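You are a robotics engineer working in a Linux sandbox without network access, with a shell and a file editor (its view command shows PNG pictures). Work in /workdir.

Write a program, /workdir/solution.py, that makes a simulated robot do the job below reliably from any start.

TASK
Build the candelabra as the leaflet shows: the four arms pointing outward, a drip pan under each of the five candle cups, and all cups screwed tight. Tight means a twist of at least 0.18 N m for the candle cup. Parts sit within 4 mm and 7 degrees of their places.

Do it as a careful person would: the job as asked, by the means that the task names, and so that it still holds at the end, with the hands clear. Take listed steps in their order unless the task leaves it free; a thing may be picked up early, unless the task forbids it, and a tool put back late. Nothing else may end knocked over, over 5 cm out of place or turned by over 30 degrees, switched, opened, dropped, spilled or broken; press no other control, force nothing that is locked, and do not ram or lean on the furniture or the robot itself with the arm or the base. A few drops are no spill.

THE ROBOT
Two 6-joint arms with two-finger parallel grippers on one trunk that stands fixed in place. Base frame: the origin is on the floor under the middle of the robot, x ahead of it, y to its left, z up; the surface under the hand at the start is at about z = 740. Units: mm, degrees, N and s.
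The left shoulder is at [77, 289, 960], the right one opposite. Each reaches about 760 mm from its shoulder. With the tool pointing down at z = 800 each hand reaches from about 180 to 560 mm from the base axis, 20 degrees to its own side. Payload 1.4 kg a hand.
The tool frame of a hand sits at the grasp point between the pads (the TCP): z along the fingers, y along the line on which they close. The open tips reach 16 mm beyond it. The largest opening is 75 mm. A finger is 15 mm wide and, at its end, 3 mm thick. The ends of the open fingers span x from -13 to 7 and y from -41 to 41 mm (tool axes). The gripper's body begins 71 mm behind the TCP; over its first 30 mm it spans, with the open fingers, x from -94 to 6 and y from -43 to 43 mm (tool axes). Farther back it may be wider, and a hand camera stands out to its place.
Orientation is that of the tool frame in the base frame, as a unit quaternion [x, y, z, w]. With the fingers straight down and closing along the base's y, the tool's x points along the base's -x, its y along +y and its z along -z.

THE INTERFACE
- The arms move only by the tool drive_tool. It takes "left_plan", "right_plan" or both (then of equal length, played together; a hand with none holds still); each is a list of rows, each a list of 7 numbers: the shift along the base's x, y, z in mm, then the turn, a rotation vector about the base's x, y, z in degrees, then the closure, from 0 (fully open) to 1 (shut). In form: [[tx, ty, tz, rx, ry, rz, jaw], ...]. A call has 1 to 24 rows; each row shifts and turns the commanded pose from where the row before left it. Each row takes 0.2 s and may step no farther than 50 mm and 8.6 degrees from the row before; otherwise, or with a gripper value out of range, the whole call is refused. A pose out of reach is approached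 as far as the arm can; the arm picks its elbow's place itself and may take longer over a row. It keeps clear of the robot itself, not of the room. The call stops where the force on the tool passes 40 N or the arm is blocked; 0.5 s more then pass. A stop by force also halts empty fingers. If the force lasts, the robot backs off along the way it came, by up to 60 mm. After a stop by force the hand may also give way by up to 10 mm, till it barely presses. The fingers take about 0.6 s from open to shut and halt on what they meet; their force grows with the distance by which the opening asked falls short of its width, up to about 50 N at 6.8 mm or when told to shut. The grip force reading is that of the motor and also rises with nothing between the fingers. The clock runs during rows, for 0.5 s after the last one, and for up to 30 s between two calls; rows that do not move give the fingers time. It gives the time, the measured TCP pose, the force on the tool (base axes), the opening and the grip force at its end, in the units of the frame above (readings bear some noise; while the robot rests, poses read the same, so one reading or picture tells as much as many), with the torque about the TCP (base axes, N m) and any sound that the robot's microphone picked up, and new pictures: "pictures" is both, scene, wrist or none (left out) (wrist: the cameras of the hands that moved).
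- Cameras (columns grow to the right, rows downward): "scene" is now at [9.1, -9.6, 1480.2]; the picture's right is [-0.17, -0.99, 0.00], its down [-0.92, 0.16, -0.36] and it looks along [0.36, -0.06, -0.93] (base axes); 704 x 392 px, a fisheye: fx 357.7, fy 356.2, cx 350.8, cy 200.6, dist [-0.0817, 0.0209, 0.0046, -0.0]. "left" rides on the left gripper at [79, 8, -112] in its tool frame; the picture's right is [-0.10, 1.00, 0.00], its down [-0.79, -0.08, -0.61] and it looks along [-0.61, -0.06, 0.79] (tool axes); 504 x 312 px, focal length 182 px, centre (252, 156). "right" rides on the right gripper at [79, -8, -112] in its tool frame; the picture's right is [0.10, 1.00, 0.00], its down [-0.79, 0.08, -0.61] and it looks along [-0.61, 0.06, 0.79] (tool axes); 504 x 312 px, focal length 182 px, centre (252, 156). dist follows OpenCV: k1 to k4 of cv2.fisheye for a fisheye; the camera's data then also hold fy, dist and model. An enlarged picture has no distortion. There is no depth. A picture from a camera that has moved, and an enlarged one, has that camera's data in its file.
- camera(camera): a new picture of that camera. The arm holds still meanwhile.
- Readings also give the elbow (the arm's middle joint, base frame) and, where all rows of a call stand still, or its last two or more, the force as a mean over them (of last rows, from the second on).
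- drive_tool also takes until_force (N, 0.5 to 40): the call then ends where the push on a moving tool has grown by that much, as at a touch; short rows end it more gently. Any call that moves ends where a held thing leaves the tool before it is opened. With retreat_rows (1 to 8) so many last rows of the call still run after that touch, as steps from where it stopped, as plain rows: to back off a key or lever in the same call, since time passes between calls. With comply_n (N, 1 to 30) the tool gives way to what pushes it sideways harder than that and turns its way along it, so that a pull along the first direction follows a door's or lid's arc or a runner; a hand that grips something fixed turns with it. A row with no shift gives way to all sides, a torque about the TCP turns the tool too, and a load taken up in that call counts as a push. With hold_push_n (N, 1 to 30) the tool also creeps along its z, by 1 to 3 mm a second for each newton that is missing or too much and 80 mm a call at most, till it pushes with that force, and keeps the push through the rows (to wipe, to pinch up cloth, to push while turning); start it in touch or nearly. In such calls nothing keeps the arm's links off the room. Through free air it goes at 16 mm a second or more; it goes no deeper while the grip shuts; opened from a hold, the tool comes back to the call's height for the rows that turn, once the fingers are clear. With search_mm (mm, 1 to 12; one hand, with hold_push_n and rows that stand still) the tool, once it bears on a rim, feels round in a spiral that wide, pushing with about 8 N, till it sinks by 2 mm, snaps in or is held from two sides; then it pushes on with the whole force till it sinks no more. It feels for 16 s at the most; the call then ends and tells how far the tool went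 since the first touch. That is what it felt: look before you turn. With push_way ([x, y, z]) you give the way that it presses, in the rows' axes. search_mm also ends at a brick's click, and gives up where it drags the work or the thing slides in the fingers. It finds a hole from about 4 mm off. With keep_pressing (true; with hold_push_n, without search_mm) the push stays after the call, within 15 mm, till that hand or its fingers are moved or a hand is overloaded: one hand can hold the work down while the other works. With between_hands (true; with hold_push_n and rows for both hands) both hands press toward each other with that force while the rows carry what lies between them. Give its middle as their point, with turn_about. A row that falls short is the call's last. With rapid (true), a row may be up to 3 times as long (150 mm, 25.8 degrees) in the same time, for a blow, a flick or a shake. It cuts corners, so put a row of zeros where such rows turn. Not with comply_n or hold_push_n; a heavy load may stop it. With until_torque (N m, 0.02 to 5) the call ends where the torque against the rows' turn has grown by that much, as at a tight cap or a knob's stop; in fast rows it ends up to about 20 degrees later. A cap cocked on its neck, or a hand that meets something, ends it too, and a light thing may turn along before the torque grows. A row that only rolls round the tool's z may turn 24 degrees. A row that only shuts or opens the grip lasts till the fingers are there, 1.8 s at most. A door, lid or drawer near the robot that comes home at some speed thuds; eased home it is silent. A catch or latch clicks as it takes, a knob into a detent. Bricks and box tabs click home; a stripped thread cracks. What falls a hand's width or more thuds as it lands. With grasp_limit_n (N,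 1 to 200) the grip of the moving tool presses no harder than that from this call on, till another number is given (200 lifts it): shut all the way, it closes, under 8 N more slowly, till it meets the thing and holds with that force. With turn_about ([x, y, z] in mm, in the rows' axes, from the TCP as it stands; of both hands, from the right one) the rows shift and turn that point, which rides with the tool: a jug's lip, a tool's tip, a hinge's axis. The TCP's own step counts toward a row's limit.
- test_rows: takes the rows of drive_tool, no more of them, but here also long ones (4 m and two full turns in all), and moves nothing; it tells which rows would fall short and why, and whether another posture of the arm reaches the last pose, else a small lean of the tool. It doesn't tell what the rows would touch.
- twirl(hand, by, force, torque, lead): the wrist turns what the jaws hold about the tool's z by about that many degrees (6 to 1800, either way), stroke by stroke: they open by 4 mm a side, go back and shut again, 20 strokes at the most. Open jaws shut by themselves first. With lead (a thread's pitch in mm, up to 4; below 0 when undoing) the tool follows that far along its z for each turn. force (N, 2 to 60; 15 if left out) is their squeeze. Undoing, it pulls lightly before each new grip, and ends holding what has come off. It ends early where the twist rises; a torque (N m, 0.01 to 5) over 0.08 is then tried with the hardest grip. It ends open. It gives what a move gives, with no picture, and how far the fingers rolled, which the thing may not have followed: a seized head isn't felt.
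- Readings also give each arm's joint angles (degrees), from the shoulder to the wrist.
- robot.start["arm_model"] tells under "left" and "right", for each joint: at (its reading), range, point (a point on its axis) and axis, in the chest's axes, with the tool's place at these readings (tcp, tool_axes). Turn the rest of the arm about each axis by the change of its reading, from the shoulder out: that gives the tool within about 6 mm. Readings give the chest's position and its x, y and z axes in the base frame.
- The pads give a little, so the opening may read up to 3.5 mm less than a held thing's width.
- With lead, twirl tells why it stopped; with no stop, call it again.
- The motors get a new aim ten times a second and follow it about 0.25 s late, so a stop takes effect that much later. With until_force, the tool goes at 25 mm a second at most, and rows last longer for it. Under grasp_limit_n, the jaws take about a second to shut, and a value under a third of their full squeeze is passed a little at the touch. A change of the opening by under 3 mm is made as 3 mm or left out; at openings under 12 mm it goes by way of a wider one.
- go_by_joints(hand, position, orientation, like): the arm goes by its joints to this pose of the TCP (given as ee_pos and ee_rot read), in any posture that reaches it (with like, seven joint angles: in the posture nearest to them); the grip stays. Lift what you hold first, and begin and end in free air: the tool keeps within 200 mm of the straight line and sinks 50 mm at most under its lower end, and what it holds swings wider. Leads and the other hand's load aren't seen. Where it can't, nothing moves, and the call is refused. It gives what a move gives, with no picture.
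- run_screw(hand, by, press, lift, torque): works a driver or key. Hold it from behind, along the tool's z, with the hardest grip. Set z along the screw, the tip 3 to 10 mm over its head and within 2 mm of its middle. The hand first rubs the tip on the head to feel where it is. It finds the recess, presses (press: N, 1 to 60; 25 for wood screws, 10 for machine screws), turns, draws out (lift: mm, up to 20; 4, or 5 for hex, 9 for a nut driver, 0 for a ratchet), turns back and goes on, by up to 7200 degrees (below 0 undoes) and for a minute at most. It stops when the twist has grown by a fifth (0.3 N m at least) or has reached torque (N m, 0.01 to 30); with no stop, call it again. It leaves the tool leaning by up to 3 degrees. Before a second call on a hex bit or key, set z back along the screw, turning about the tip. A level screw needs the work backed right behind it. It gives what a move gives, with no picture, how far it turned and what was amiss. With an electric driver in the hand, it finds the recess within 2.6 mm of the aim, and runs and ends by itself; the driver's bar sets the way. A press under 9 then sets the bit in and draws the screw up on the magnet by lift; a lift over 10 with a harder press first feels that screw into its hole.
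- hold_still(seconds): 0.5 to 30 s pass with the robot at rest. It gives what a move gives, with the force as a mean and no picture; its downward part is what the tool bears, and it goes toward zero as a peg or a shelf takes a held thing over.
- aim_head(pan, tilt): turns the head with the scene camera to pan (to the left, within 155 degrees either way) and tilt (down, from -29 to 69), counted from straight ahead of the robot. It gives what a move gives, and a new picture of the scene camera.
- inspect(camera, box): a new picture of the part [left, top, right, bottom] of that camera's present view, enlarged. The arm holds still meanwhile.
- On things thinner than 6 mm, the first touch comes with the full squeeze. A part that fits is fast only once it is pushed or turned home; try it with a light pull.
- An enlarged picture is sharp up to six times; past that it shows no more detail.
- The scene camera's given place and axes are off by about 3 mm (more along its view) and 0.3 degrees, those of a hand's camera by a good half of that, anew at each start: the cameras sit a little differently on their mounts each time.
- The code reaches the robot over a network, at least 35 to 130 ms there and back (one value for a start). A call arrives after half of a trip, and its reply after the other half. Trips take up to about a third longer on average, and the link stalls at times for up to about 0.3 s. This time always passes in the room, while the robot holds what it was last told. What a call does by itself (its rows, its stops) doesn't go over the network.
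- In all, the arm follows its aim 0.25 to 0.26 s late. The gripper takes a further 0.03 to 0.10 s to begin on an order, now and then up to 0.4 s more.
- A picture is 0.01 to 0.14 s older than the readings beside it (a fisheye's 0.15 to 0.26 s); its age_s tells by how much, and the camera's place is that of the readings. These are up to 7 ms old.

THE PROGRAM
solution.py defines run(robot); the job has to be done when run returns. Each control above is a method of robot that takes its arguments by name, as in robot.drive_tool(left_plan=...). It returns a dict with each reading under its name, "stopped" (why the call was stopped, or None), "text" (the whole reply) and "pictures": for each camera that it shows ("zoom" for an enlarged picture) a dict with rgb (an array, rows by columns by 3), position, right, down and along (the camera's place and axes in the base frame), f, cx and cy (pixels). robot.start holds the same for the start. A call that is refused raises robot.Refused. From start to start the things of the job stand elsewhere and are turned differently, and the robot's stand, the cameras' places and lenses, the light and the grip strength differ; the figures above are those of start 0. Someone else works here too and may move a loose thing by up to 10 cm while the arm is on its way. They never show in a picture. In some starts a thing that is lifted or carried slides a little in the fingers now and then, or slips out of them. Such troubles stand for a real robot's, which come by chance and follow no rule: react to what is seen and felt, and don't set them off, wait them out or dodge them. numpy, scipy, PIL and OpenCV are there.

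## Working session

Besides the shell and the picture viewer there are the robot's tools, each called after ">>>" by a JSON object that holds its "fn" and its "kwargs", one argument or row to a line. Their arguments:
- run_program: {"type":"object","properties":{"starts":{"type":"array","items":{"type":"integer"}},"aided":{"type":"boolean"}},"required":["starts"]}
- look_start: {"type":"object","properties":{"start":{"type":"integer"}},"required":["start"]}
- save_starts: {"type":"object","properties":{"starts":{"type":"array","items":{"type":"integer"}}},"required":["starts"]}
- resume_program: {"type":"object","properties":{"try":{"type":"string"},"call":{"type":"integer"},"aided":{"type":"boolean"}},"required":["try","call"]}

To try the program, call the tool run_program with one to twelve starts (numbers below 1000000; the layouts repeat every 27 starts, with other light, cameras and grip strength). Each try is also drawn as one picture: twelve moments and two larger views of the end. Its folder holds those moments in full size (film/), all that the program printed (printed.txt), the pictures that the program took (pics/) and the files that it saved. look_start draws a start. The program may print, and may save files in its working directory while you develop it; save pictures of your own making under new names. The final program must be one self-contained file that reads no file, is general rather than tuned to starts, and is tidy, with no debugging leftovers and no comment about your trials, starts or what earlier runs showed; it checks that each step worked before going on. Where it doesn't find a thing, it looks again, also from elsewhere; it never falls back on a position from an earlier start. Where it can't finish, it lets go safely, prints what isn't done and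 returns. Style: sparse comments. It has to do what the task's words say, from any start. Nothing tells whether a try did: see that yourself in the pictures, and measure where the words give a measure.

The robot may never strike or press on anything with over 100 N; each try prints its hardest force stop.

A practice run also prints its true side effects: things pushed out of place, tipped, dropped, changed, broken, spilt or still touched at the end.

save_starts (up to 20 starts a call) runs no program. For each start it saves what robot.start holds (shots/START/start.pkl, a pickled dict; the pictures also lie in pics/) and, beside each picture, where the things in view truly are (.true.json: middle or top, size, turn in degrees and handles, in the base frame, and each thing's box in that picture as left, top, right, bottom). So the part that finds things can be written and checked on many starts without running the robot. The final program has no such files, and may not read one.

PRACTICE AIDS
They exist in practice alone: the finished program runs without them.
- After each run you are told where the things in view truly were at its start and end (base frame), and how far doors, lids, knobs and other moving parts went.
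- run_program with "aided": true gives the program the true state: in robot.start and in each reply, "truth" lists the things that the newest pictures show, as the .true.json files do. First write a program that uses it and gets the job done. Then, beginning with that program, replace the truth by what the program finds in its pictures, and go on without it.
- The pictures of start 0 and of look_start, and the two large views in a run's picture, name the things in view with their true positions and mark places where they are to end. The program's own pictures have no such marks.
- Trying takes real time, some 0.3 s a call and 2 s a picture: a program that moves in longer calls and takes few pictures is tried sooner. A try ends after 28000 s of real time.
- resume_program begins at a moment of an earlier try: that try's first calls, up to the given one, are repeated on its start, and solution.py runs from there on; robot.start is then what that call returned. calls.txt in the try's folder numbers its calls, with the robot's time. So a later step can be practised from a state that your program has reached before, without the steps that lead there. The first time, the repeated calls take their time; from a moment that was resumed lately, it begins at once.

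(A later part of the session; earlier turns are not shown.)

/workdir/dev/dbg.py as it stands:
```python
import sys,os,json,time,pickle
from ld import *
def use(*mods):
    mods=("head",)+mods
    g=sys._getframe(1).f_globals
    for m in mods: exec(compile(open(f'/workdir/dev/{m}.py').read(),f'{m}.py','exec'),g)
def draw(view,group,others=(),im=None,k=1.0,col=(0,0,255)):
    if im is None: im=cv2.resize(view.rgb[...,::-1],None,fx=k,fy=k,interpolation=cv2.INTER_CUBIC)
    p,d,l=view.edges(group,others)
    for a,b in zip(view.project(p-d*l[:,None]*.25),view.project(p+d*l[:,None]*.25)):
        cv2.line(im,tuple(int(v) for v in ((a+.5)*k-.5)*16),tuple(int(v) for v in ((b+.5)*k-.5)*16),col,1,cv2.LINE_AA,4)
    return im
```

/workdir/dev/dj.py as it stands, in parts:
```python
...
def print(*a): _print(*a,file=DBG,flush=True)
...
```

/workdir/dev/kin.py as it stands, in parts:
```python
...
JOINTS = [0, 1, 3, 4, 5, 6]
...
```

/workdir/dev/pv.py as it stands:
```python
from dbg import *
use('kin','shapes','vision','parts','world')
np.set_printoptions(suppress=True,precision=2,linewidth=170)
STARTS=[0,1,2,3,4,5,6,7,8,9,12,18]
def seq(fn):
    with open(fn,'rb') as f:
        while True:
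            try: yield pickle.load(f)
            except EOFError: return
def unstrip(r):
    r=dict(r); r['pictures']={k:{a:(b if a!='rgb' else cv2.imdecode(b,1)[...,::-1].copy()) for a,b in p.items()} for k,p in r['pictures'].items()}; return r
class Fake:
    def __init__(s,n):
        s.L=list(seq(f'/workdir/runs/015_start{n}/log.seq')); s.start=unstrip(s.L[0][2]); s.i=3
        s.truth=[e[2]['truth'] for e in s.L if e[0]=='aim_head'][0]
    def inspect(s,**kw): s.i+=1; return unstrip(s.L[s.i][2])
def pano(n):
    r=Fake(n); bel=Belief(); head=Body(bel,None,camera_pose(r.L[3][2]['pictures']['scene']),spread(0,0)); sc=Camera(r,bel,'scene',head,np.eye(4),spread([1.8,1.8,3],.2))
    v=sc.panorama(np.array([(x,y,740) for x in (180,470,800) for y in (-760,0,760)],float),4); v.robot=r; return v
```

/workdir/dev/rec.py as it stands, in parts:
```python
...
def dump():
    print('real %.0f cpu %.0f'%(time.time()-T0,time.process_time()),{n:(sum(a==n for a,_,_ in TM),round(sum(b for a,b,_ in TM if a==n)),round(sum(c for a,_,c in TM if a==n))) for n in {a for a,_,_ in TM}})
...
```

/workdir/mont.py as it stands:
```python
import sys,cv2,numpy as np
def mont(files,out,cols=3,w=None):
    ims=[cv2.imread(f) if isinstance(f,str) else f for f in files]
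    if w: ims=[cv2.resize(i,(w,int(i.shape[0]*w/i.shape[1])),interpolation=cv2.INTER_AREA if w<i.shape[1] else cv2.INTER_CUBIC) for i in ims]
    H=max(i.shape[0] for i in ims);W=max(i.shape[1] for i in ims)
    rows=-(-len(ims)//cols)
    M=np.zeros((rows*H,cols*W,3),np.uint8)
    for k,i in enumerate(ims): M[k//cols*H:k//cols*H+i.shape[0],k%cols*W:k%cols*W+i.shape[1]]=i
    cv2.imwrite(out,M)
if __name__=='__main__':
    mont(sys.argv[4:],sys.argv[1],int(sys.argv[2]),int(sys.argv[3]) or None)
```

>>> {"fn": "run_program", "kwargs": {
  "starts": [0,1,4,9],
  "aided": true
}}

```text
start 0: the program ran to its end; ended at 1758 s after 1390 calls; force stops 0; side effects: none; picture: runs/016_start0/film.png
truly, at the start (base frame, mm): candelabra foot middle [499.0, 8.0, 830.0], turned -80.0 degrees; chased stem middle [501.0, 292.0, 762.0], turned 85.0 degrees; blue bead middle [353.0, 26.0, 749.0], turned 118.0 degrees; arm hub middle [615.0, 312.0, 753.0], turned 19.0 degrees; flanged neck middle [321.0, 112.0, 758.0], turned -18.0 degrees; scrolled arm middle [510.0, 131.0, 766.0], turned 48.0 degrees; drip pan middle [410.0, -184.0, 746.0], turned -93.0 degrees; scrolled arm middle [292.0, 217.0, 766.0], turned -91.0 degrees; drip pan middle [333.0, -146.0, 746.0], turned -94.0 degrees; scrolled arm middle [369.0, 349.0, 766.0], turned 91.0 degrees; drip pan middle [349.0, -363.0, 746.0], turned -25.0 degrees; scrolled arm middle [432.0, 279.0, 766.0], turned 2.0 degrees; drip pan middle [538.0, -139.0, 746.0], turned -68.0 degrees; drip pan middle [442.0, -301.0, 746.0], turned 140.0 degrees; candle cup middle [583.0, -273.0, 756.0], turned 173.0 degrees; candle cup middle [600.0, 16.0, 756.0], turned 60.0 degrees
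truly, at the end (base frame, mm): candelabra foot middle [369.0, -19.0, 830.0], turned -83.0 degrees; chased stem middle [369.0, -18.0, 796.0], turned 22.0 degrees; blue bead middle [369.0, -18.0, 828.0], turned 107.0 degrees; arm hub middle [369.0, -18.0, 850.0], turned -66.0 degrees; flanged neck middle [369.0, -18.0, 889.0], turned -53.0 degrees; scrolled arm middle [351.0, 26.0, 865.0], turned 112.0 degrees; drip pan middle [298.0, -48.0, 886.0], turned -88.0 degrees; scrolled arm middle [389.0, -62.0, 865.0], turned -65.0 degrees; drip pan middle [402.0, -88.0, 886.0], turned -90.0 degrees; scrolled arm middle [325.0, -37.0, 865.0], turned -158.0 degrees; drip pan middle [341.0, 52.0, 885.0], turned -4.0 degrees; scrolled arm middle [414.0, -1.0, 865.0], turned 21.0 degrees; drip pan middle [441.0, 9.0, 885.0], turned -65.0 degrees; drip pan middle [369.0, -19.0, 913.0], turned 167.0 degrees; candle cup middle [369.0, -19.0, 928.0], turned 26.0 degrees; candle cup middle [441.0, 10.0, 900.0], turned 21.0 degrees
calls 1390 clock 1758 885 the cup was not in its place; 904 the cup was not in its place; 927 the fingers missed the cup; 1044 the cup was not in its place; 1060 the cup was not in its place; 1077 the cup was not in its place; 1094 the cup was not in its place; 1111 the cup was not in its place; 1127 the cup was not in i .6] st [  9.2   0.5 -14. ] F [ 2.1 -1.6  0.1] T 0.02 w 74.5

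start 1: the program ran to its end; ended at 1187 s after 936 calls; force stops 0; side effects: none; picture: runs/016_start1/film.png
truly, at the start (base frame, mm): candelabra foot middle [505.0, 25.0, 830.0], turned 0.0 degrees; chased stem middle [538.0, 130.0, 762.0], turned -108.0 degrees; blue bead middle [552.0, 376.0, 749.0], turned 165.0 degrees; arm hub middle [521.0, 294.0, 753.0], turned 102.0 degrees; flanged neck middle [354.0, 375.0, 758.0], turned -109.0 degrees; scrolled arm middle [490.0, 148.0, 766.0], turned 89.0 degrees; drip pan middle [481.0, -149.0, 746.0], turned 165.0 degrees; scrolled arm middle [442.0, 294.0, 766.0], turned -34.0 degrees; drip pan middle [299.0, -115.0, 746.0], turned -30.0 degrees; scrolled arm middle [623.0, 329.0, 766.0], turned -46.0 degrees; drip pan middle [359.0, -222.0, 746.0], turned 16.0 degrees; scrolled arm middle [249.0, 269.0, 766.0], turned 97.0 degrees; drip pan middle [389.0, -51.0, 746.0], turned -154.0 degrees; drip pan middle [296.0, 31.0, 746.0], turned -96.0 degrees; candle cup middle [292.0, -307.0, 756.0], turned 89.0 degrees; candle cup middle [516.0, -310.0, 756.0], turned -90.0 degrees
truly, at the end (base frame, mm): candelabra foot middle [383.0, 19.0, 830.0], turned 2.0 degrees; chased stem middle [384.0, 19.0, 796.0], turned -133.0 degrees; arm hub middle [383.0, 20.0, 850.0], turned 41.0 degrees; flanged neck middle [354.0, 375.0, 758.0], turned -109.0 degrees; scrolled arm middle [352.0, 56.0, 865.0], turned 131.0 degrees; drip pan middle [525.0, -219.0, 746.0], turned 169.0 degrees; scrolled arm middle [391.0, -164.0, 747.0], turned 114.0 degrees; drip pan middle [299.0, -115.0, 746.0], turned -33.0 degrees; scrolled arm middle [490.0, 94.0, 747.0], turned -85.0 degrees; drip pan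 middle [454.0, -445.0, 746.0], turned -13.0 degrees; scrolled arm middle [415.0, -17.0, 865.0], turned -49.0 degrees; drip pan middle [334.0, -443.0, 746.0], turned 137.0 degrees; drip pan middle [413.0, -343.0, 746.0], turned -157.0 degrees; candle cup middle [292.0, -307.0, 756.0], turned 89.0 degrees; candle cup middle [516.0, -310.0, 756.0], turned -90.0 degrees; candle cup middle [275.0, -241.0, 756.0], turned -134.0 degrees
calls 936 clock 1187 271 the arm slipped; 566 the arm would not go on; 704 the arm would not go on; 789 the pan slipped; 867 the pan slipped; 885 the pan was not in its place; 909 the fingers missed the pan; 936 the fingers missed the pan  pan, 5 cup.
The left hand is not parked: no way was clear.

start 4: the program ran to its end; ended at 1404 s after 1192 calls; force stops 0; side effects: none; picture: runs/016_start4/film.png
truly, at the start (base frame, mm): candelabra foot middle [460.0, -115.0, 830.0], turned -105.0 degrees; chased stem middle [584.0, 302.0, 762.0], turned -124.0 degrees; blue bead middle [521.0, 257.0, 749.0], turned 40.0 degrees; arm hub middle [536.0, 185.0, 753.0], turned 33.0 degrees; flanged neck middle [263.0, -31.0, 758.0], turned -15.0 degrees; scrolled arm middle [252.0, -188.0, 766.0], turned -58.0 degrees; drip pan middle [391.0, 14.0, 746.0], turned 167.0 degrees; scrolled arm middle [440.0, 227.0, 766.0], turned -95.0 degrees; drip pan middle [268.0, -505.0, 746.0], turned 174.0 degrees; scrolled arm middle [368.0, 237.0, 766.0], turned 89.0 degrees; drip pan middle [288.0, -372.0, 746.0], turned 35.0 degrees; scrolled arm middle [443.0, 315.0, 766.0], turned -138.0 degrees; drip pan middle [328.0, -113.0, 746.0], turned 154.0 degrees; drip pan middle [587.0, -421.0, 746.0], turned -135.0 degrees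; candle cup middle [331.0, -183.0, 756.0], turned 132.0 degrees; candle cup middle [535.0, -343.0, 756.0], turned -32.0 degrees
truly, at the end (base frame, mm): candelabra foot middle [370.0, -27.0, 830.0], turned -109.0 degrees; chased stem middle [370.0, -26.0, 796.0], turned -150.0 degrees; blue bead middle [370.0, -26.0, 828.0], turned 16.0 degrees; arm hub middle [371.0, -27.0, 850.0], turned -43.0 degrees; flanged neck middle [370.0, -27.0, 889.0], turned -60.0 degrees; scrolled arm middle [337.0, -60.0, 865.0], turned -136.0 degrees; drip pan middle [370.0, -26.0, 913.0], turned 151.0 degrees; scrolled arm middle [406.0, -60.0, 865.0], turned -44.0 degrees; drip pan middle [426.0, 26.0, 885.0], turned -85.0 degrees; scrolled arm middle [405.0, 7.0, 865.0], turned 43.0 degrees; drip pan middle [427.0, -79.0, 885.0], turned 120.0 degrees; scrolled arm middle [337.0, 7.0, 865.0], turned 134.0 degrees; drip pan middle [317.0, -80.0, 886.0], turned 157.0 degrees; drip pan middle [318.0, 28.0, 886.0], turned -79.0 degrees; candle cup middle [316.0, -80.0, 901.0], turned 120.0 degrees; candle cup middle [427.0, -80.0, 900.0], turned -30.0 degrees
calls 1192 clock 1404 75 the pan was not in its place; 459 the neck slipped; 1119 a pose was out of reach 228.7 986.5] st [3.7 0.3 0.1] F [1.6 0.5 1.3] T 0.02 w 75.1

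start 9: the program ran to its end; ended at 3533 s after 1767 calls; force stops 0; side effects: none; picture: runs/016_start9/film.png
truly, at the start (base frame, mm): candelabra foot middle [489.0, 32.0, 830.0], turned 0.0 degrees; chased stem middle [315.0, 191.0, 762.0], turned 34.0 degrees; blue bead middle [580.0, 184.0, 749.0], turned 8.0 degrees; arm hub middle [672.0, 452.0, 753.0], turned -170.0 degrees; flanged neck middle [582.0, 370.0, 758.0], turned 60.0 degrees; scrolled arm middle [500.0, 432.0, 766.0], turned 138.0 degrees; drip pan middle [593.0, 72.0, 746.0], turned 167.0 degrees; scrolled arm middle [491.0, 521.0, 766.0], turned 132.0 degrees; drip pan middle [470.0, -249.0, 746.0], turned -13.0 degrees; scrolled arm middle [323.0, 234.0, 747.0], turned 169.0 degrees; drip pan middle [325.0, 61.0, 746.0], turned 13.0 degrees; scrolled arm middle [438.0, 347.0, 773.0], turned -36.0 degrees; drip pan middle [453.0, 182.0, 746.0], turned 149.0 degrees; drip pan middle [570.0, -149.0, 746.0], turned 129.0 degrees; candle cup middle [328.0, -129.0, 756.0], turned -79.0 degrees; candle cup middle [389.0, 170.0, 756.0], turned -6.0 degrees
truly, at the end (base frame, mm): candelabra foot middle [367.0, 32.0, 830.0], turned 0.0 degrees; chased stem middle [367.0, 33.0, 796.0], turned 23.0 degrees; blue bead middle [368.0, 32.0, 828.0], turned -22.0 degrees; arm hub middle [368.0, 32.0, 850.0], turned 128.0 degrees; flanged neck middle [582.0, 370.0, 758.0], turned 60.0 degrees; scrolled arm middle [338.0, 70.0, 864.0], turned 128.0 degrees; drip pan middle [593.0, 72.0, 746.0], turned 167.0 degrees; scrolled arm middle [330.0, 2.0, 864.0], turned -142.0 degrees; drip pan middle [470.0, -249.0, 746.0], turned -13.0 degrees; scrolled arm middle [323.0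, 234.0, 747.0], turned 169.0 degrees; drip pan middle [362.0, -234.0, 746.0], turned -25.0 degrees; scrolled arm middle [398.0, -6.0, 864.0], turned -52.0 degrees; drip pan middle [448.0, 168.0, 746.0], turned 152.0 degrees; drip pan middle [570.0, -149.0, 746.0], turned 129.0 degrees; candle cup middle [328.0, -129.0, 756.0], turned -79.0 degrees; candle cup middle [425.0, 443.0, 756.0], turned 43.0 degrees
calls 1767 clock 3533 156 the hub was not in its place; 175 the hub was not in its place; 194 the hub was not in its place; 212 the hub was not in its place; 231 the hub was not in its place; 250 the hub was not in its place; 268 the hub was not in its place; 287 the hub was not in its place; 306 the hub was not in its p 987.1] st [-4.  -0.4 -1.9] F [ 1.3  0.1 -0.3] T 0.01 w 75.1
```

```bash
cd /workdir/runs; grep -v '^     [mp]\|stock' 016_start4/dbg.txt | cut -c1-330 | awk '/measure/ && ++k%4!=0 {next} {print}' | grep -v 'width' | tail -75
```

```text
246 t265 TAKE arm [439. 313. 766.] left lean 30 head 41 cost 3.6 open 23
256 t280 INSERT arm [353. -17. 839.]
279 t295   inserted [ 1.99 -0.5   0.39] [-2.4  1.6  2.4]
283 t298   measure [0.96 0.05 2.86] [ 0.78 -0.56  0.07] sd [0.32 0.42 0.29] F [-0.9  1.7 -1.5] w 23.4
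283 t298 TAKE arm [435. 226. 766.] left lean 15 head -96 cost 3.8 open 23
294 t314 INSERT arm [375. -36. 839.]
331 t337   measure [ 1.91 23.47  0.89] [-1.89 -0.73 23.46] sd [0.25 0.33 0.28] F [ 2.1 -2.3  5. ] w 6.5
352 t351   inserted [ 1.07 -1.5   0.53] [-2.5  1.7  2.2]
356 t353 TAKE arm [ 246. -188.  766.] right lean 25 head -238 cost 8.1 open 23
367 t372 INSERT arm [356. -38. 839.]
377 t378   measure [ 0.27 29.69  0.18] [-0.55  0.21 29.69] sd [0.31 0.56 0.28] F [ 1.3 -0.3  0.4] w 6.3
409 t400   inserted [ 0.82 -0.96  0.29] [-0.4 -0.9  5.8]
413 t403   measure [0.19 0.32 1.14] [-0.06  0.18  0.32] sd [0.31 0.39 0.28] F [ 0.3 -0.3 -1. ] w 23.2
413 t403 TAKE arm [365. 236. 766.] left lean 30 head -91 cost 9.7 open 23
423 t418 INSERT arm [374. -16. 839.]
447 t436   inserted [2.64 0.63 0.97] [3.5 1.5 4.4]
451 t438 TAKE neck [ 371. -298.  758.] right lean 20 head -0 cost 4.1 open 38
   STOP 459 drive_tool stopped in row 7 (right hand): the held thing left the tool; the commanded pose is now the measured one
459 t453 TROUBLE the neck slipped ['fill_one', 'pick', 'check_hold']
471 t462 TAKE neck [ 359. -292.  758.] right lean 20 head 0 cost 4.1 open 38
481 t478 INSERT neck [365. -27. 870.]
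506 t497   inserted [ 1.9  -1.08  0.18] [-0.2 -0.4  7.9]
510 t500 TAKE pan [348. 380. 746.] left lean 15 head 10 cost 0.1 open 64
521 t516 INSERT pan [365. -27. 906.]
530 t523   measure [ 0.66 20.6   0.09] [ 0.7  -0.05 20.6 ] sd [0.26 0.35 0.32] F [ 0.   0.  -0.3] w 46.3
545 t534   inserted [0.81 0.03 0.11] [-0.2  0.1  0. ]
549 t536 TAKE cup [ 493. -290.  756.] right lean 15 head -1 cost 3.6 open 45
560 t556 INSERT cup [365. -27. 911.]
580 t568   measure [0.1  4.42 0.37] [-0.03 -0.08  4.42] sd [0.28 0.38 0.29] F [-0.1 -1.  -2.7] w 26.1
582 t570   inserted [0.96 3.98 0.24] [-3.  -2.3 -2.2]
587 t575 SCREW right lean 10 span 170
641 t679   drive True h 4.2 [0.04 0.02 0.05 0.04 0.04 0.07 0.03 0.07 0.15 0.17 0.15 0.19] [0.18 0.33 0.27 0.19 0.15 0.29 0.36 0.35 0.27 0.19 0.13 0.23] [0.02 0.01 0.02 0.01]
645 t683 TAKE pan [ 430. -397.  746.] right lean 15 head -19 cost 0.1 open 64
653 t695 INSERT pan [315. -84. 879.]
663 t702   measure [ 0.52 17.28  0.28] [ 0.55 -0.23 17.28] sd [0.31 0.32 0.24] F [ 0.2  1.1 -0.7] w 46.1
679 t713   inserted [ 0.38 -1.3   0.32] [ 0.2 -0.2  8.6]
683 t715 TAKE pan [ 578. -423.  746.] right lean 15 head -10 cost 0.2 open 64
694 t731 INSERT pan [308.  25. 878.]
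714 t746   measure [0.99 4.93 0.15] [ 0.95 -0.03  4.94] sd [0.26 0.3  0.21] F [-0.2 -0.4 -0.9] w 46.1
718 t750   inserted [ 2.   -0.39  0.37] [-1.6 -1.3  2.8]
722 t752 TAKE pan [ 259. -505.  746.] right lean 15 head -69 cost 0.7 open 64
733 t770 INSERT pan [417.  30. 878.]
759 t791   inserted [ 0.98 -0.12  0.17] [-2.  -2.1 -0.9]
763 t793   measure [0.73 0.15 0.19] [0.63 0.36 0.16] sd [0.22 0.22 0.19] F [-3.2 -1.  -1.1] w 64.3
763 t793 TAKE pan [ 279. -372.  746.] right lean 15 head -50 cost 0.9 open 64
772 t807 INSERT pan [423. -78. 877.]
796 t824   inserted [0.32 0.22 0.21] [-0.9 -0.8  2.1]
800 t827 TAKE cup [ 325. -184.  756.] right lean 10 head 20 cost 3.5 open 45
808 t846 INSERT cup [314. -83. 884.]
817 t852   measure [ 0.32 15.39  0.45] [-0.05 -0.18 15.39] sd [0.25 0.36 0.23] F [0.2 0.3 0.5] w 26.1
829 t860   inserted [0.64 3.28 0.67] [0.1 0.  9.1]
834 t865 SCREW right lean 11 span 170
886 t957   drive True h 3.7 [0.07 0.05 0.04 0.04 0.06 0.08 0.05 0.02 0.21 0.14] [0.12 0.11 0.12 0.29 0.36 0.23 0.15 0.16 0.33 0.25 0.26 0.14] [ 0.02 -0.01  0.    0.06]
890 t962   measure [ 2.32 -1.    0.5 ] [-2.31  0.24 -0.99] sd [0.28 0.39 0.21] F [-0.2  0.4  0. ] w 41.0
890 t962 TAKE cup [ 443. -232.  756.] right lean 10 head 10 cost 3.5 open 45
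898 t976 INSERT cup [309.  25. 883.]
921 t994   inserted [1.3  3.03 0.58] [-2.3 -1.4  7.3]
926 t1000 SCREW right lean 9 span 170
929 t1004   measure [0.19 4.22 0.84] [0.18 0.05 4.22] sd [0.23 0.28 0.18] F [1.4 1.4 0.4] w 42.1
980 t1103   drive True h 4.2 [0.03 0.07 0.03 0.03 0.02 0.07 0.04 0.04 0.12 0.11 0.17 0.27] [0.32 0.37 0.24 0.26 0.14 0.31 0.28 0.28 0.17 0.29 0.4  0.3 ] [0.01 0.03 0.01 0.03]
985 t1107 TAKE cup [ 527. -345.  757.] right lean 10 head 0 cost 3.5 open 45
995 t1123 INSERT cup [423. -78. 882.]
1019 t1139   inserted [0.55 4.47 0.48] [0.4 1.1 1.9]
1024 t1144   measure [0.17 4.31 1.36] [0.09 0.11 4.32] sd [0.3  0.36 0.22] F [-2.9 -1.7 -1.5] w 45.0
1024 t1144 SCREW right lean 12 span 170
1077 t1241   drive True h 4.3 [0.07 0.06 0.04 0.05 0.07 0.02 0.04 0.07 0.13 0.17 0.19] [0.36 0.23 0.17 0.16 0.29 0.34 0.21 0.11 0.17 0.3  0.2  0.09] [0.01 0.   0.01 0.  ]
1081 t1246 TAKE cup [ 321. -463.  757.] right lean 15 head -29 cost 3.7 open 45
1090 t1258 INSERT cup [419.  30. 883.]
1112 t1275   measure [0.33 3.71 0.72] [0.11 0.27 3.71] sd [0.28 0.36 0.24] F [-2.3 -0.8 -0.8] w 26.3
1114 t1277   inserted [1.61 3.14 0.23] [0.7 2.  4.5]
1119 t1282 SCREW right lean 10 span 170
1119 t1282 TROUBLE a pose was out of reach ['screw', 'travel']
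1131 t1293 SCREW left lean 10 span 170
1186 t1393   drive True h 4.1 [0.07 0.01 0.01 0.06 0.04 0.04 0.05 0.   0.2  0.22] [0.09 0.18 0.28 0.25 0.08 0.16 0.28 0.25 0.2  0.11 0.22 0.28] [0.03 0.04 0.02 0.03]
real 3775 cpu 74 {'inspect': (406, 420, 0), 'drive_tool': (782, 3271, 1400), 'aim_head': (4, 13, 4)}
```

View /workdir/runs/016_start4/film.png

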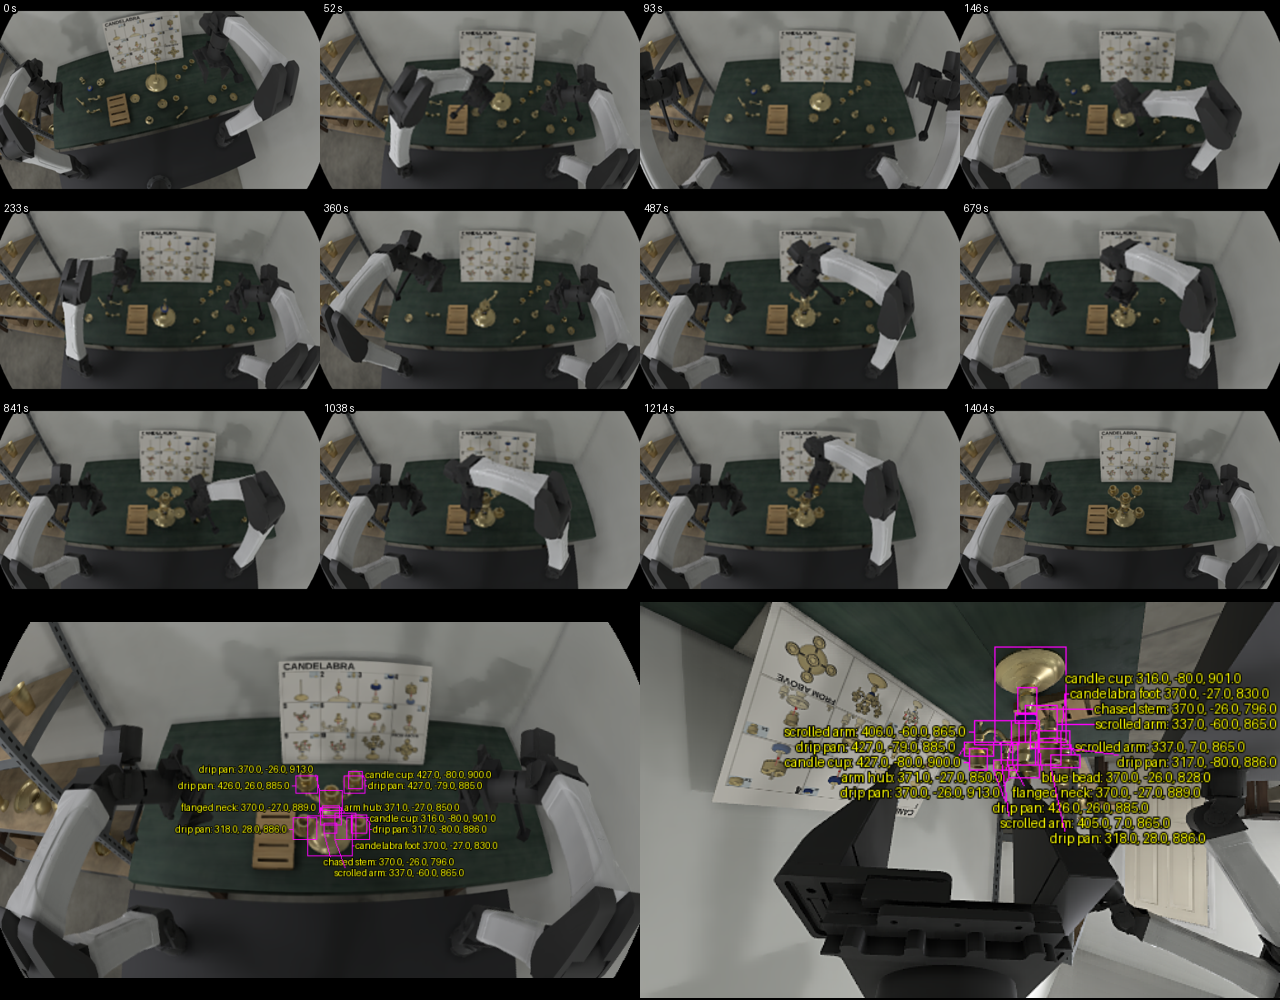

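```bash
cd /workdir/runs; grep -v '^     [mp]\|measure\|width' 016_start0/dbg.txt | cut -c1-210 | sed -n '1,200p' | awk '{if ($1>=780 && $1<=1080) print}'; grep -n '^     [mp] 88[0-9] \|^     [mp] 92[3-8] \|^     [mp] 104[2-4] ' 016_start0/dbg.txt | cut -c1-150; tail -3 016_start0/dbg.txt | cut -c1-200
```

```text
780 t850 TAKE cup [421. 114. 756.] left lean 10 head 0 cost 4.0 open 45
790 t870 INSERT cup [331.  45. 885.]
811 t884   inserted [1.57 2.68 0.9 ] [-1.5  0.   7.4]
816 t888 SCREW left lean 11 span 170
872 t1001   drive True h 3.7 [0.05 0.05 0.02 0.06 0.04 0.03 0.03 0.05 0.12 0.14 0.15 0.15 0.14 0.14] [0.21 0.14 0.19 0.22 0.31 0.31 0.2  0.17 0.25 0.33 0.21 0.26] [0.05 0.   0.   0.02]
877 t1006 TAKE cup [ 638. -246.  756.] right lean 25 head -20 cost 5.8 open 45
885 t1022 TROUBLE the cup was not in its place ['fill_one', 'pick', 'take', 'take']
898 t1035 stock [('rack', 407, 210, 749, 1.0), ('cup', 639, -246, 756, 1.0), ('cup', 607, 17, 756, 1.0), ('foot', 376, -18, 830, 1.0)]
898 t1035 TAKE cup [ 639. -246.  756.] right lean 25 head -20 cost 5.8 open 45
904 t1050 TROUBLE the cup was not in its place ['fill_one', 'pick', 'take', 'take']
917 t1062 stock [('rack', 407, 210, 749, 1.0), ('cup', 639, -246, 756, 1.0), ('cup', 607, 17, 756, 1.0), ('foot', 376, -18, 830, 1.0)]
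917 t1062 TAKE cup [ 639. -246.  756.] right lean 25 head -21 cost 5.8 open 45
927 t1082 TROUBLE the fingers missed the cup ['fill_one', 'pick', 'take', 'take']
940 t1094 stock [('rack', 408, 210, 749, 1.0), ('cup', 630, -261, 753, -0.02), ('cup', 607, 17, 756, 1.0), ('foot', 376, -18, 830, 1.0)]
940 t1094 TAKE cup [607.  17. 756.] left lean 30 head -30 cost 6.2 open 45
950 t1114 INSERT cup [442.  23. 883.]
975 t1131   inserted [1.05 2.87 0.76] [-2.3  1.9  3. ]
980 t1135 SCREW left lean 15 span 150
1033 t1237   drive True h 3.9 [ 0.06  0.    0.05  0.04  0.06  0.06 -0.01  0.03  0.02  0.16  0.1   0.14  0.23] [0.3  0.32 0.25 0.19 0.14 0.25 0.35 0.19 0.15 0.26 0.33 0.29] [ 0.01  0.05 -0.04  0.04]
1038 t1241 TAKE cup [ 630. -261.  753.] right lean 25 head -116 cost 10.5 open 45
1044 t1257 TROUBLE the cup was not in its place ['fill_one', 'pick', 'take', 'take']
1056 t1268 stock [('rack', 408, 210, 749, 1.0), ('cup', 630, -261, 753, -0.02), ('foot', 376, -18, 830, 1.0)]
1056 t1268 TAKE cup [ 630. -261.  753.] right lean 25 head -116 cost 10.8 open 45
1060 t1280 TROUBLE the cup was not in its place ['fill_one', 'pick', 'take', 'take']
1073 t1292 stock [('rack', 408, 210, 749, 1.0), ('cup', 630, -261, 753, -0.01), ('foot', 376, -18, 830, 1.0)]
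1073 t1292 TAKE cup [ 630. -261.  753.] right lean 25 head -116 cost 10.3 open 45
1077 t1304 TROUBLE the cup was not in its place ['fill_one', 'pick', 'take', 'take']
1255:     p 881 r 30 [ 618.1 -236.5  841.9] st [-1.3  1.  -4.1] F [0.9 0.6 0. ] T 0.06 w 45.0
1256:     p 882 r 1 [ 616.4 -238.8  832.3] st [1.  1.1 0.7] F [ 4.2  0.6 -0.7] T 0.03 w 45.0
1257:     m 883 right cup q0.81 n61 [ 6.58 -1.48  0.78] [-0.33 -0.18 -0.17] 
1258:     p 884 r 4 [ 627.  -242.8  789. ] st [3.7 1.2 4.8] F [ 4.   0.5 -0.3] T 0.02 w 45.0
1259:     m 885 right cup q0.13 n17 [-0.75  0.05 -0.02] [-0.57  0.22  0.03] BAD
1260:     m 885 right cup q0.16 n19 [9.31 5.16 0.53] [-0.19  0.25 -4.85] BAD
1263:     p 886 l 12 [ 240.1  369.7 1150.4] st [-0.5  0.6  0.8] F [-0.7  0.8 -1.9] T -0.02 w 74.9
1264:     p 888 r 30 [ 248.8 -371.4 1158.6] st [-2.3  2.6 -1.2] F [1.5 1.1 1. ] T -0.01 w 45.0
1265:     p 889 r 2 [ 240.3 -368.4 1150.1] st [-2.5  1.4 -1. ] F [-0.3 -0.1  0.5] T 0.01 w 45.0
1293:     m 923 right cup q0.45 n58 [ 0.32 -0.01  4.29] [0.28 2.01 3.53] BAD
1294:     m 923 right cup q0.85 n102 [ 9.08 -1.81 -0.84] [-0.29  0.17 -1.56] 
1295:     p 924 r 4 [ 640.7 -242.7  784.8] st [ 2.  -0.8 -9.1] F [-1.5  0.   0.3] T 0.01 w 45.0
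1296:     p 925 r 2 [ 631.5 -245.8  776.7] st [ 12.6  -0.3 -10.8] F [-0.6  0.5  1.8] T -0.04 w 45.0
1297:     p 926 r 2 [ 640.7 -244.5  788.9] st [  3.2  -1.6 -22.4] F [-2.9  0.3 10.7] T -0.01 w 0.0
1298:     p 927 r 2 [ 631.1 -245.9  775.4] st [13.  -0.2 -9.6] F [ 1.9 -0.1 -1. ] T 0.0 w 44.6
1301:     p 928 l 12 [ 240.1  369.8 1149.6] st [-0.1  1.2  0.6] F [ 0.9 -1.  -1.5] T 0.0 w 74.9
1444:     p 1043 r 33 [ 618.6 -285.5  824.1] st [ 10.    0.1 -12.2] F [-3.   0.2  0.5] T 0.02 w 44.6
1445:     m 1044 right cup q0.42 n17 [ 5.98 -0.1  -1.75] [ 0.57 -1.3  -1.53] BAD
1446:     m 1044 right cup q0.42 n17 [ 5.91 -0.09 -1.51] [ 0.67 -0.61 -1.76] BAD
Not done: the cup was not in its place. Not mounted: 1 cup.
     p 1390 r 33 [ 328.1 -273.2  984.6] st [  9.2   0.5 -14. ] F [ 2.1 -1.6  0.1] T 0.02 w 74.5
real 4313 cpu 109 {'aim_head': (25, 69, 27), 'inspect': (558, 673, 0), 'drive_tool': (807, 3466, 1731)}
```

View /workdir/runs/016_start0/film.png

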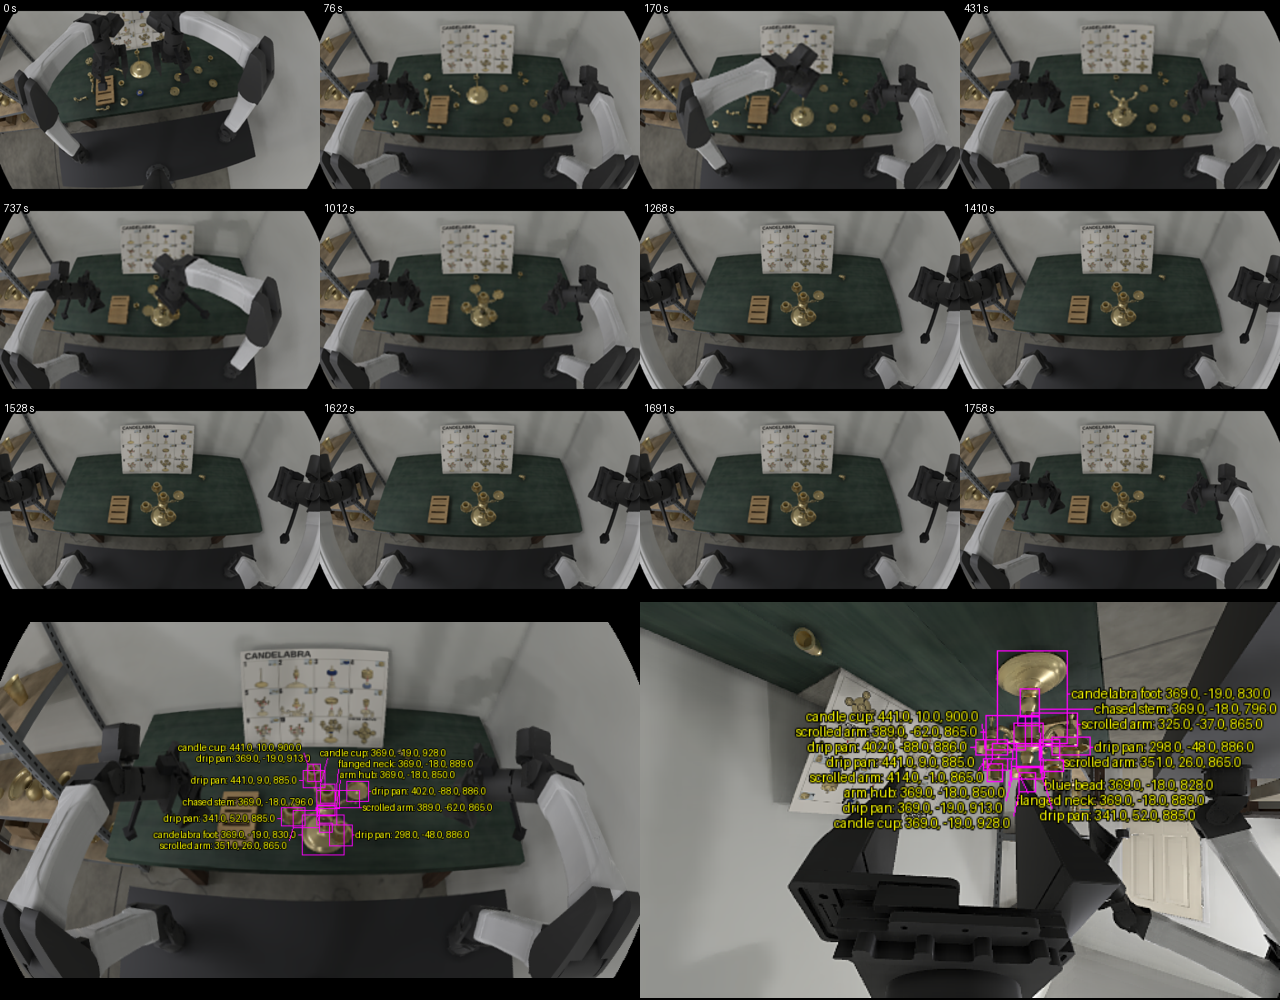

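```bash
cd /workdir/dev; cat > lg.py <<'E'
from pv import *
def load(run):
    fn=f'/tmp/{run}.pkl'
    if not os.path.exists(fn): pickle.dump([(a,b,{k:v for k,v in c.items() if k!='pictures'}) for a,b,c in seq(f'/workdir/runs/{run}/log.seq')],open(fn,'wb'))
    return pickle.load(open(fn,'rb'))
if __name__=='__main__':
    L=load(sys.argv[1])
    for i in range(int(sys.argv[2]),int(sys.argv[3])+1):
        n,kw,r=L[i]
        if n=='drive_tool':
            s='left' if 'left_plan' in kw else 'right'; P=np.array(kw[s+'_plan'])
            print(i,s[0],len(P),P.sum(0)[:6].round(1),r[s+'_ee_pos'],np.array(r[s+'_joint angles'])[JOINTS],r[s+'_ft_force'],r[s+'_gripper_width'],r['stopped'] or '',{k:v for k,v in r.items() if not k.startswith(('left','right','chest','head','clock','text','truth','stopped'))} or '')
        else: print(i,n,kw)
E
python3 lg.py 016_start0 880 885; python3 lg.py 016_start0 920 927; cd ..; python3 mont.py /tmp/m.png 3 500 runs/016_start0/v0883.jpg runs/016_start0/v0885.jpg runs/016_start0/v0923.jpg runs/016_start0/v1044.jpg runs/016_start9/v0156.jpg runs/016_start9/v0175.jpg
```

```text
880 r 24 [251.    6.2 -86.9 -17.2  26.1 -53.3] [570.9, -262.9, 895.7] [ 3.3 50.6 51.  59.6 89.3  7.6] [-3.8, -1.2, 0.3] 45.0  
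881 r 6 [ 38.8  21.4 -60.9  -4.9  -1.5 -14.5] [611.7, -241.0, 838.3] [  7.5  66.1  35.   59.7 100.5  23.7] [0.9, 0.6, 0.0] 45.0  
882 r 1 [ 0.4 -1.9 -4.4  0.3  0.8 -0.4] [609.8, -243.1, 829.1] [  7.1  68.1  32.8  61.2 100.1  23.9] [4.2, 0.6, -0.7] 45.0  
883 inspect {'camera': 'right', 'box': [175, 52, 335, 151]}
884 r 4 [ 16.6  -4.3 -36.4  -0.1  -1.2   0.1] [623.7, -247.5, 788.6] [  6.5  77.8  22.6  61.5 100.2  23.5] [4.0, 0.5, -0.3] 45.0  
885 inspect {'camera': 'right', 'box': [202, 95, 307, 160]}
920 r 3 [ 13.6  30.  -65.6  -0.6   1.9  -0.2] [611.4, -242.3, 837.9] [ 7.1 67.4 32.3 61.6 99.9 24.2] [4.3, 0.3, 0.2] 45.0  
921 inspect {'camera': 'right', 'box': [176, 46, 333, 144]}
922 r 5 [  9.8  -3.9 -50.4  -0.4   0.5  -0.1] [620.3, -246.9, 783.2] [  6.6  75.4  28.8  58.2 100.2  23.9] [-1.5, 0.7, 0.9] 45.0  
923 inspect {'camera': 'right', 'box': [202, 94, 308, 160]}
924 r 4 [ 13.8  -2.4 -13.7  -0.1  -0.5   0.1] [632.9, -246.8, 778.8] [  6.5  82.2  16.1  62.1 100.2  23.7] [-1.5, 0.0, 0.3] 45.0  
925 r 2 [ 1.2 -2.5 -9.3 -0.1  1.4  0.1] [623.5, -249.8, 771.3] [  6.4  82.3  17.5  63.1 100.4  23.3] [-0.6, 0.5, 1.8] 45.0  
926 r 2 [0. 0. 0. 0. 0. 0.] [632.9, -248.5, 782.9] [  6.3  81.1  17.6  61.6 100.2  23.4] [-2.9, 0.3, 10.7] 0.0  
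927 r 2 [0. 0. 0. 0. 0. 0.] [623.1, -249.9, 770.1] [  6.3  82.4  17.5  63.1 100.1  23.4] [1.9, -0.1, -1.0] 44.6  
```

View /tmp/m.png

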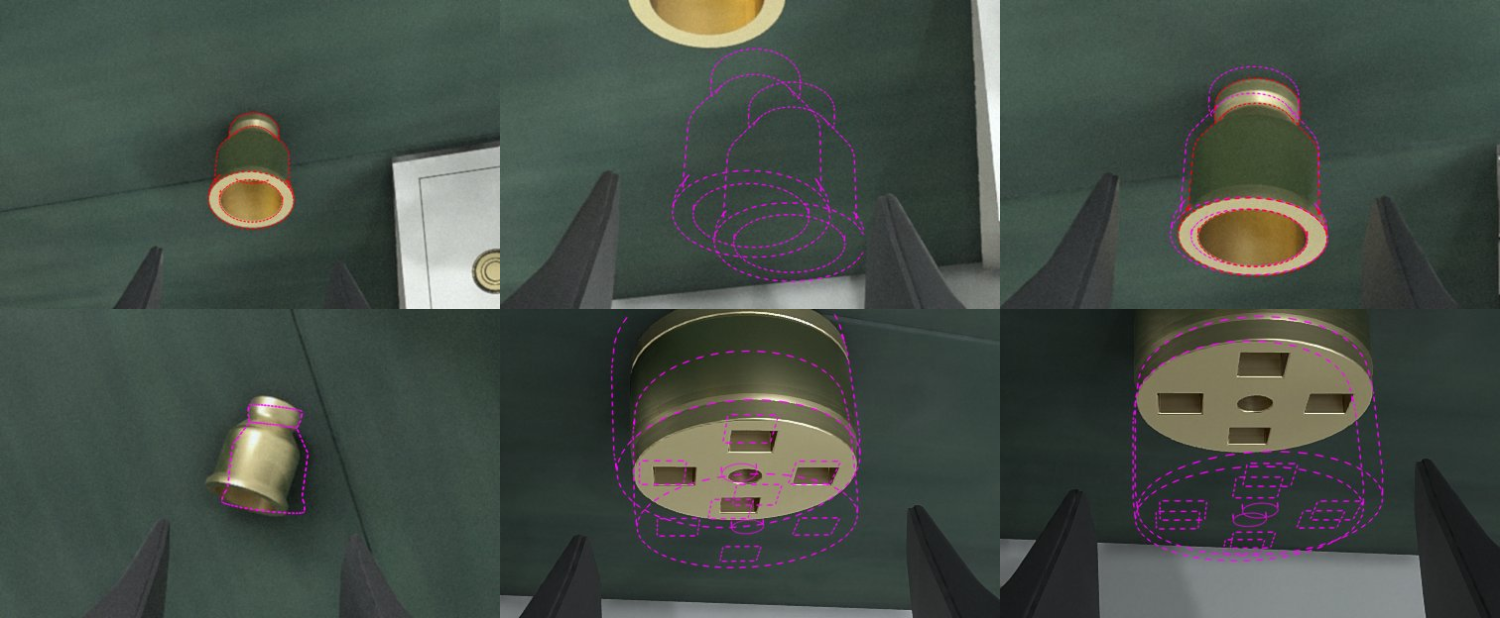

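```bash
cd /workdir/dev; python3 lg.py 016_start9 150 158; python3 lg.py 016_start9 170 176;  grep -v '^     [mp]\|measure\|width\|stock' ../runs/016_start9/dbg.txt | cut -c1-120 | awk '{k=$3$4$5$6$7$8$9$10$11$12$13; if (++c[k]<=2) print}' | head -60
```

```text
150 inspect {'camera': 'left', 'box': [128, 0, 360, 143]}
151 inspect {'camera': 'right', 'box': [250, 77, 362, 146]}
152 l 24 [ 270.2  400.5 -118.1    1.3    0.7   60.1] [640.0, 441.4, 836.1] [-12.6  65.1  40.3  43.8  95.3   5.8] [1.8, 0.2, 0.6] 62.6  
153 l 1 [  5.4  -1.4 -13.9   0.3  -0.9  -0. ] [645.3, 440.2, 820.6] [-12.3  65.8  42.8  39.5  95.7   5.8] [4.3, 0.9, -0.6] 62.6  
154 inspect {'camera': 'left', 'box': [158, 32, 339, 144]}
155 l 5 [ 17.6   3.  -46.7  -0.2  -0.2  -0. ] [663.6, 443.1, 777.2] [-12.2  77.5  29.4  41.   95.8   5.9] [3.4, 0.8, -0.7] 62.6  
156 inspect {'camera': 'left', 'box': [192, 81, 311, 154]}
157 l 24 [-348.   -48.8  369.1    1.4   -7.2   -1.4] [316.2, 394.6, 1142.4] [-20.4 -16.6  86.1  70.7  89.4  -1.1] [0.0, -0.3, -0.4] 62.6  
158 l 4 [-74.3 -24.7  -4.4   0.5  -1.2  -0.2] [241.8, 370.8, 1138.4] [-21.7 -32.2  95.1  76.   88.8  -2.4] [0.2, 0.0, 0.5] 62.6  
170 l 24 [ 392.3   71.5 -272.9   -2.2    7.9    1. ] [631.6, 440.7, 865.6] [-13.1  58.   47.6  41.8  93.9   4.9] [-4.4, -0.6, 0.9] 62.6  
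171 l 2 [ 13.7  -3.7 -47.6  -0.1   0.7   0.1] [644.6, 436.3, 817.1] [-12.2  66.2  42.3  40.2  94.8   5.8] [-5.6, -0.1, 0.5] 62.6  
172 l 1 [ 3.2  2.2  0.7  0.6 -0.6  0.3] [649.5, 438.7, 817.1] [-12.1  66.6  42.1  38.9  95.6   5.9] [1.6, 0.4, 0.4] 62.6  
173 inspect {'camera': 'left', 'box': [158, 32, 342, 146]}
174 l 4 [ 13.8   4.2 -43.6  -0.2   0.4  -0.3] [659.3, 442.6, 769.0] [-12.3  79.1  27.3  42.9  95.3   5.6] [3.9, 1.1, -0.3] 62.6  
175 inspect {'camera': 'left', 'box': [194, 93, 308, 164]}
176 l 24 [-326.8  -44.2  375.7    1.8   -8.2   -0.8] [338.3, 400.4, 1150.8] [-19.8 -12.3  81.4  69.9  90.   -0.2] [0.7, -0.7, -1.2] 62.6  
29 t22 site [360.  30. 740.] [array([-1.3, -2. ,  0.4, -1.1, -1.6, -1. ]), array([-1.6,  2.3, -0.2,  1.4, -1.5,  2.8])]
29 t22 TAKE pan [327.  60. 746.] right lean 15 head 50 cost 4.2 open 64
37 t35 PUT pan
49 t49 TAKE foot [488.  28. 830.] right lean 40 head 32 cost 1.7 open 22
60 t65 TAKE stem [315. 189. 763.] right lean 45 head 50 cost 6.1 open 46
68 t76 INSERT stem [365.  27. 774.]
91 t95   inserted [ 1.33 40.17  0.6 ] [-0.7 -1.1 -0.4]
96 t98 TAKE bead [578. 178. 749.] left lean 35 head -10 cost 2.6 open 51
105 t114 INSERT bead [366.  28. 819.]
147 t143   inserted [0.89 8.38 0.33] [ 1.  -0.3 -1.1]
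151 t146 TAKE hub [677. 442. 753.] left lean 35 head 20 cost 4.0 open 62
156 t154 TROUBLE the hub was not in its place ['fill_one', 'pick', 'take', 'take']
168 t165 TAKE hub [677. 442. 753.] left lean 35 head 19 cost 4.0 open 62
175 t180 TROUBLE the hub was not in its place ['fill_one', 'pick', 'take', 'take']
188 t192 TAKE hub [678. 442. 753.] left lean 35 head 19 cost 4.0 open 62
206 t217 TAKE hub [678. 443. 753.] left lean 35 head 19 cost 4.0 open 62
225 t242 TAKE hub [678. 443. 753.] left lean 35 head 19 cost 4.0 open 62
349 t415 INSERT hub [366.  29. 837.]
372 t436   inserted [1.96 0.15 0.25] [-4.   3.1  2.3]
376 t440 TAKE arm [506. 426. 766.] left lean 30 head -43 cost 4.2 open 23
385 t455 INSERT arm [357.  40. 839.]
421 t479   inserted [1.17 0.28 0.43] [-2.2  1.2  1.7]
425 t481 TAKE arm [499. 515. 766.] left lean 30 head -49 cost 6.7 open 23
435 t497 INSERT arm [356.  20. 839.]
472 t527   inserted [2.1  0.06 0.53] [-0.7  1.2  0.6]
476 t530 TAKE arm [440. 341. 776.] left lean 15 head -37 cost 7.6 open 23
486 t546 INSERT arm [376.  17. 839.]
510 t563   inserted [ 2.29 -1.01  0.41] [-1.9  1.2  1.4]
514 t565 TAKE cup [391. 166. 756.] left lean 10 head -30 cost 4.5 open 45
523 t607 PUT cup
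534 t618 TAKE pan [454. 176. 747.] left lean 15 head -21 cost 2.5 open 64
542 t657 PUT pan
553 t667 TAKE pan [449. 160. 746.] left lean 15 head -20 cost 2.4 open 64
572 t714 TAKE pan [450. 160. 746.] left lean 15 head -20 cost 2.4 open 64
590 t761 TROUBLE no grasp served for a arm ['fill_one', 'choose']
601 t769 TAKE pan [451. 161. 746.] left lean 15 head -20 cost 2.4 open 64
621 t823 TAKE pan [450. 159. 746.] left lean 15 head -20 cost 2.4 open 64
640 t870 TAKE pan [450. 160. 746.] left lean 15 head -20 cost 2.4 open 64
681 t968 TROUBLE no grasp served for a arm ['fill_one', 'choose']
713 t1032 TAKE pan [450. 159. 746.] left lean 15 head -20 cost 2.4 open 64
732 t1079 TAKE pan [450. 161. 746.] left lean 15 head -20 cost 2.4 open 64
758 t1165 TROUBLE the pan slipped ['fill_one', 'choose', 'make_room', '<genexpr>', 'shift', 'pick', 'check_hold']
770 t1175 TAKE pan [449. 161. 746.] left lean 15 head -20 cost 2.4 open 64
790 t1229 TAKE pan [449. 159. 746.] left lean 15 head -20 cost 2.4 open 64
860 t1384 TAKE pan [451. 161. 746.] left lean 15 head -20 cost 2.4 open 64
880 t1438 TAKE pan [449. 160. 746.] left lean 15 head -20 cost 2.4 open 64
1007 t1739 TAKE pan [451. 160. 746.] left lean 15 head -20 cost 2.4 open 64
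1037 t1795 TAKE pan [449. 162. 746.] left lean 15 head -20 cost 2.4 open 64
1057 t1850 TAKE pan [449. 159. 746.] left lean 15 head -20 cost 2.4 open 64
1241 t2296 TROUBLE the pan slipped ['fill_one', 'choose', 'make_room', '<genexpr>', 'shift', 'pick', 'check_hold']
1253 t2306 TAKE pan [446. 161. 746.] left lean 15 head -20 cost 2.4 open 64
1383 t2614 TAKE pan [451. 160. 746.] left lean 15 head -20 cost 2.4 open 64
1420 t2708 TAKE pan [449. 161. 746.] left lean 15 head -20 cost 2.4 open 64
1528 t2966 TAKE pan [451. 159. 746.] left lean 15 head -20 cost 2.4 open 64
1688 t3329 TAKE pan [450. 161. 746.] left lean 15 head -20 cost 2.4 open 64
Not done: no grasp served for a arm. Not mounted: 1 arm, 1 neck, 5 pan, 5 cup.
real 7822 cpu 2233 {'aim_head': (25, 73, 27), 'drive_tool': (1115, 4798, 3506), 'inspect': (627, 718, 0)}
```

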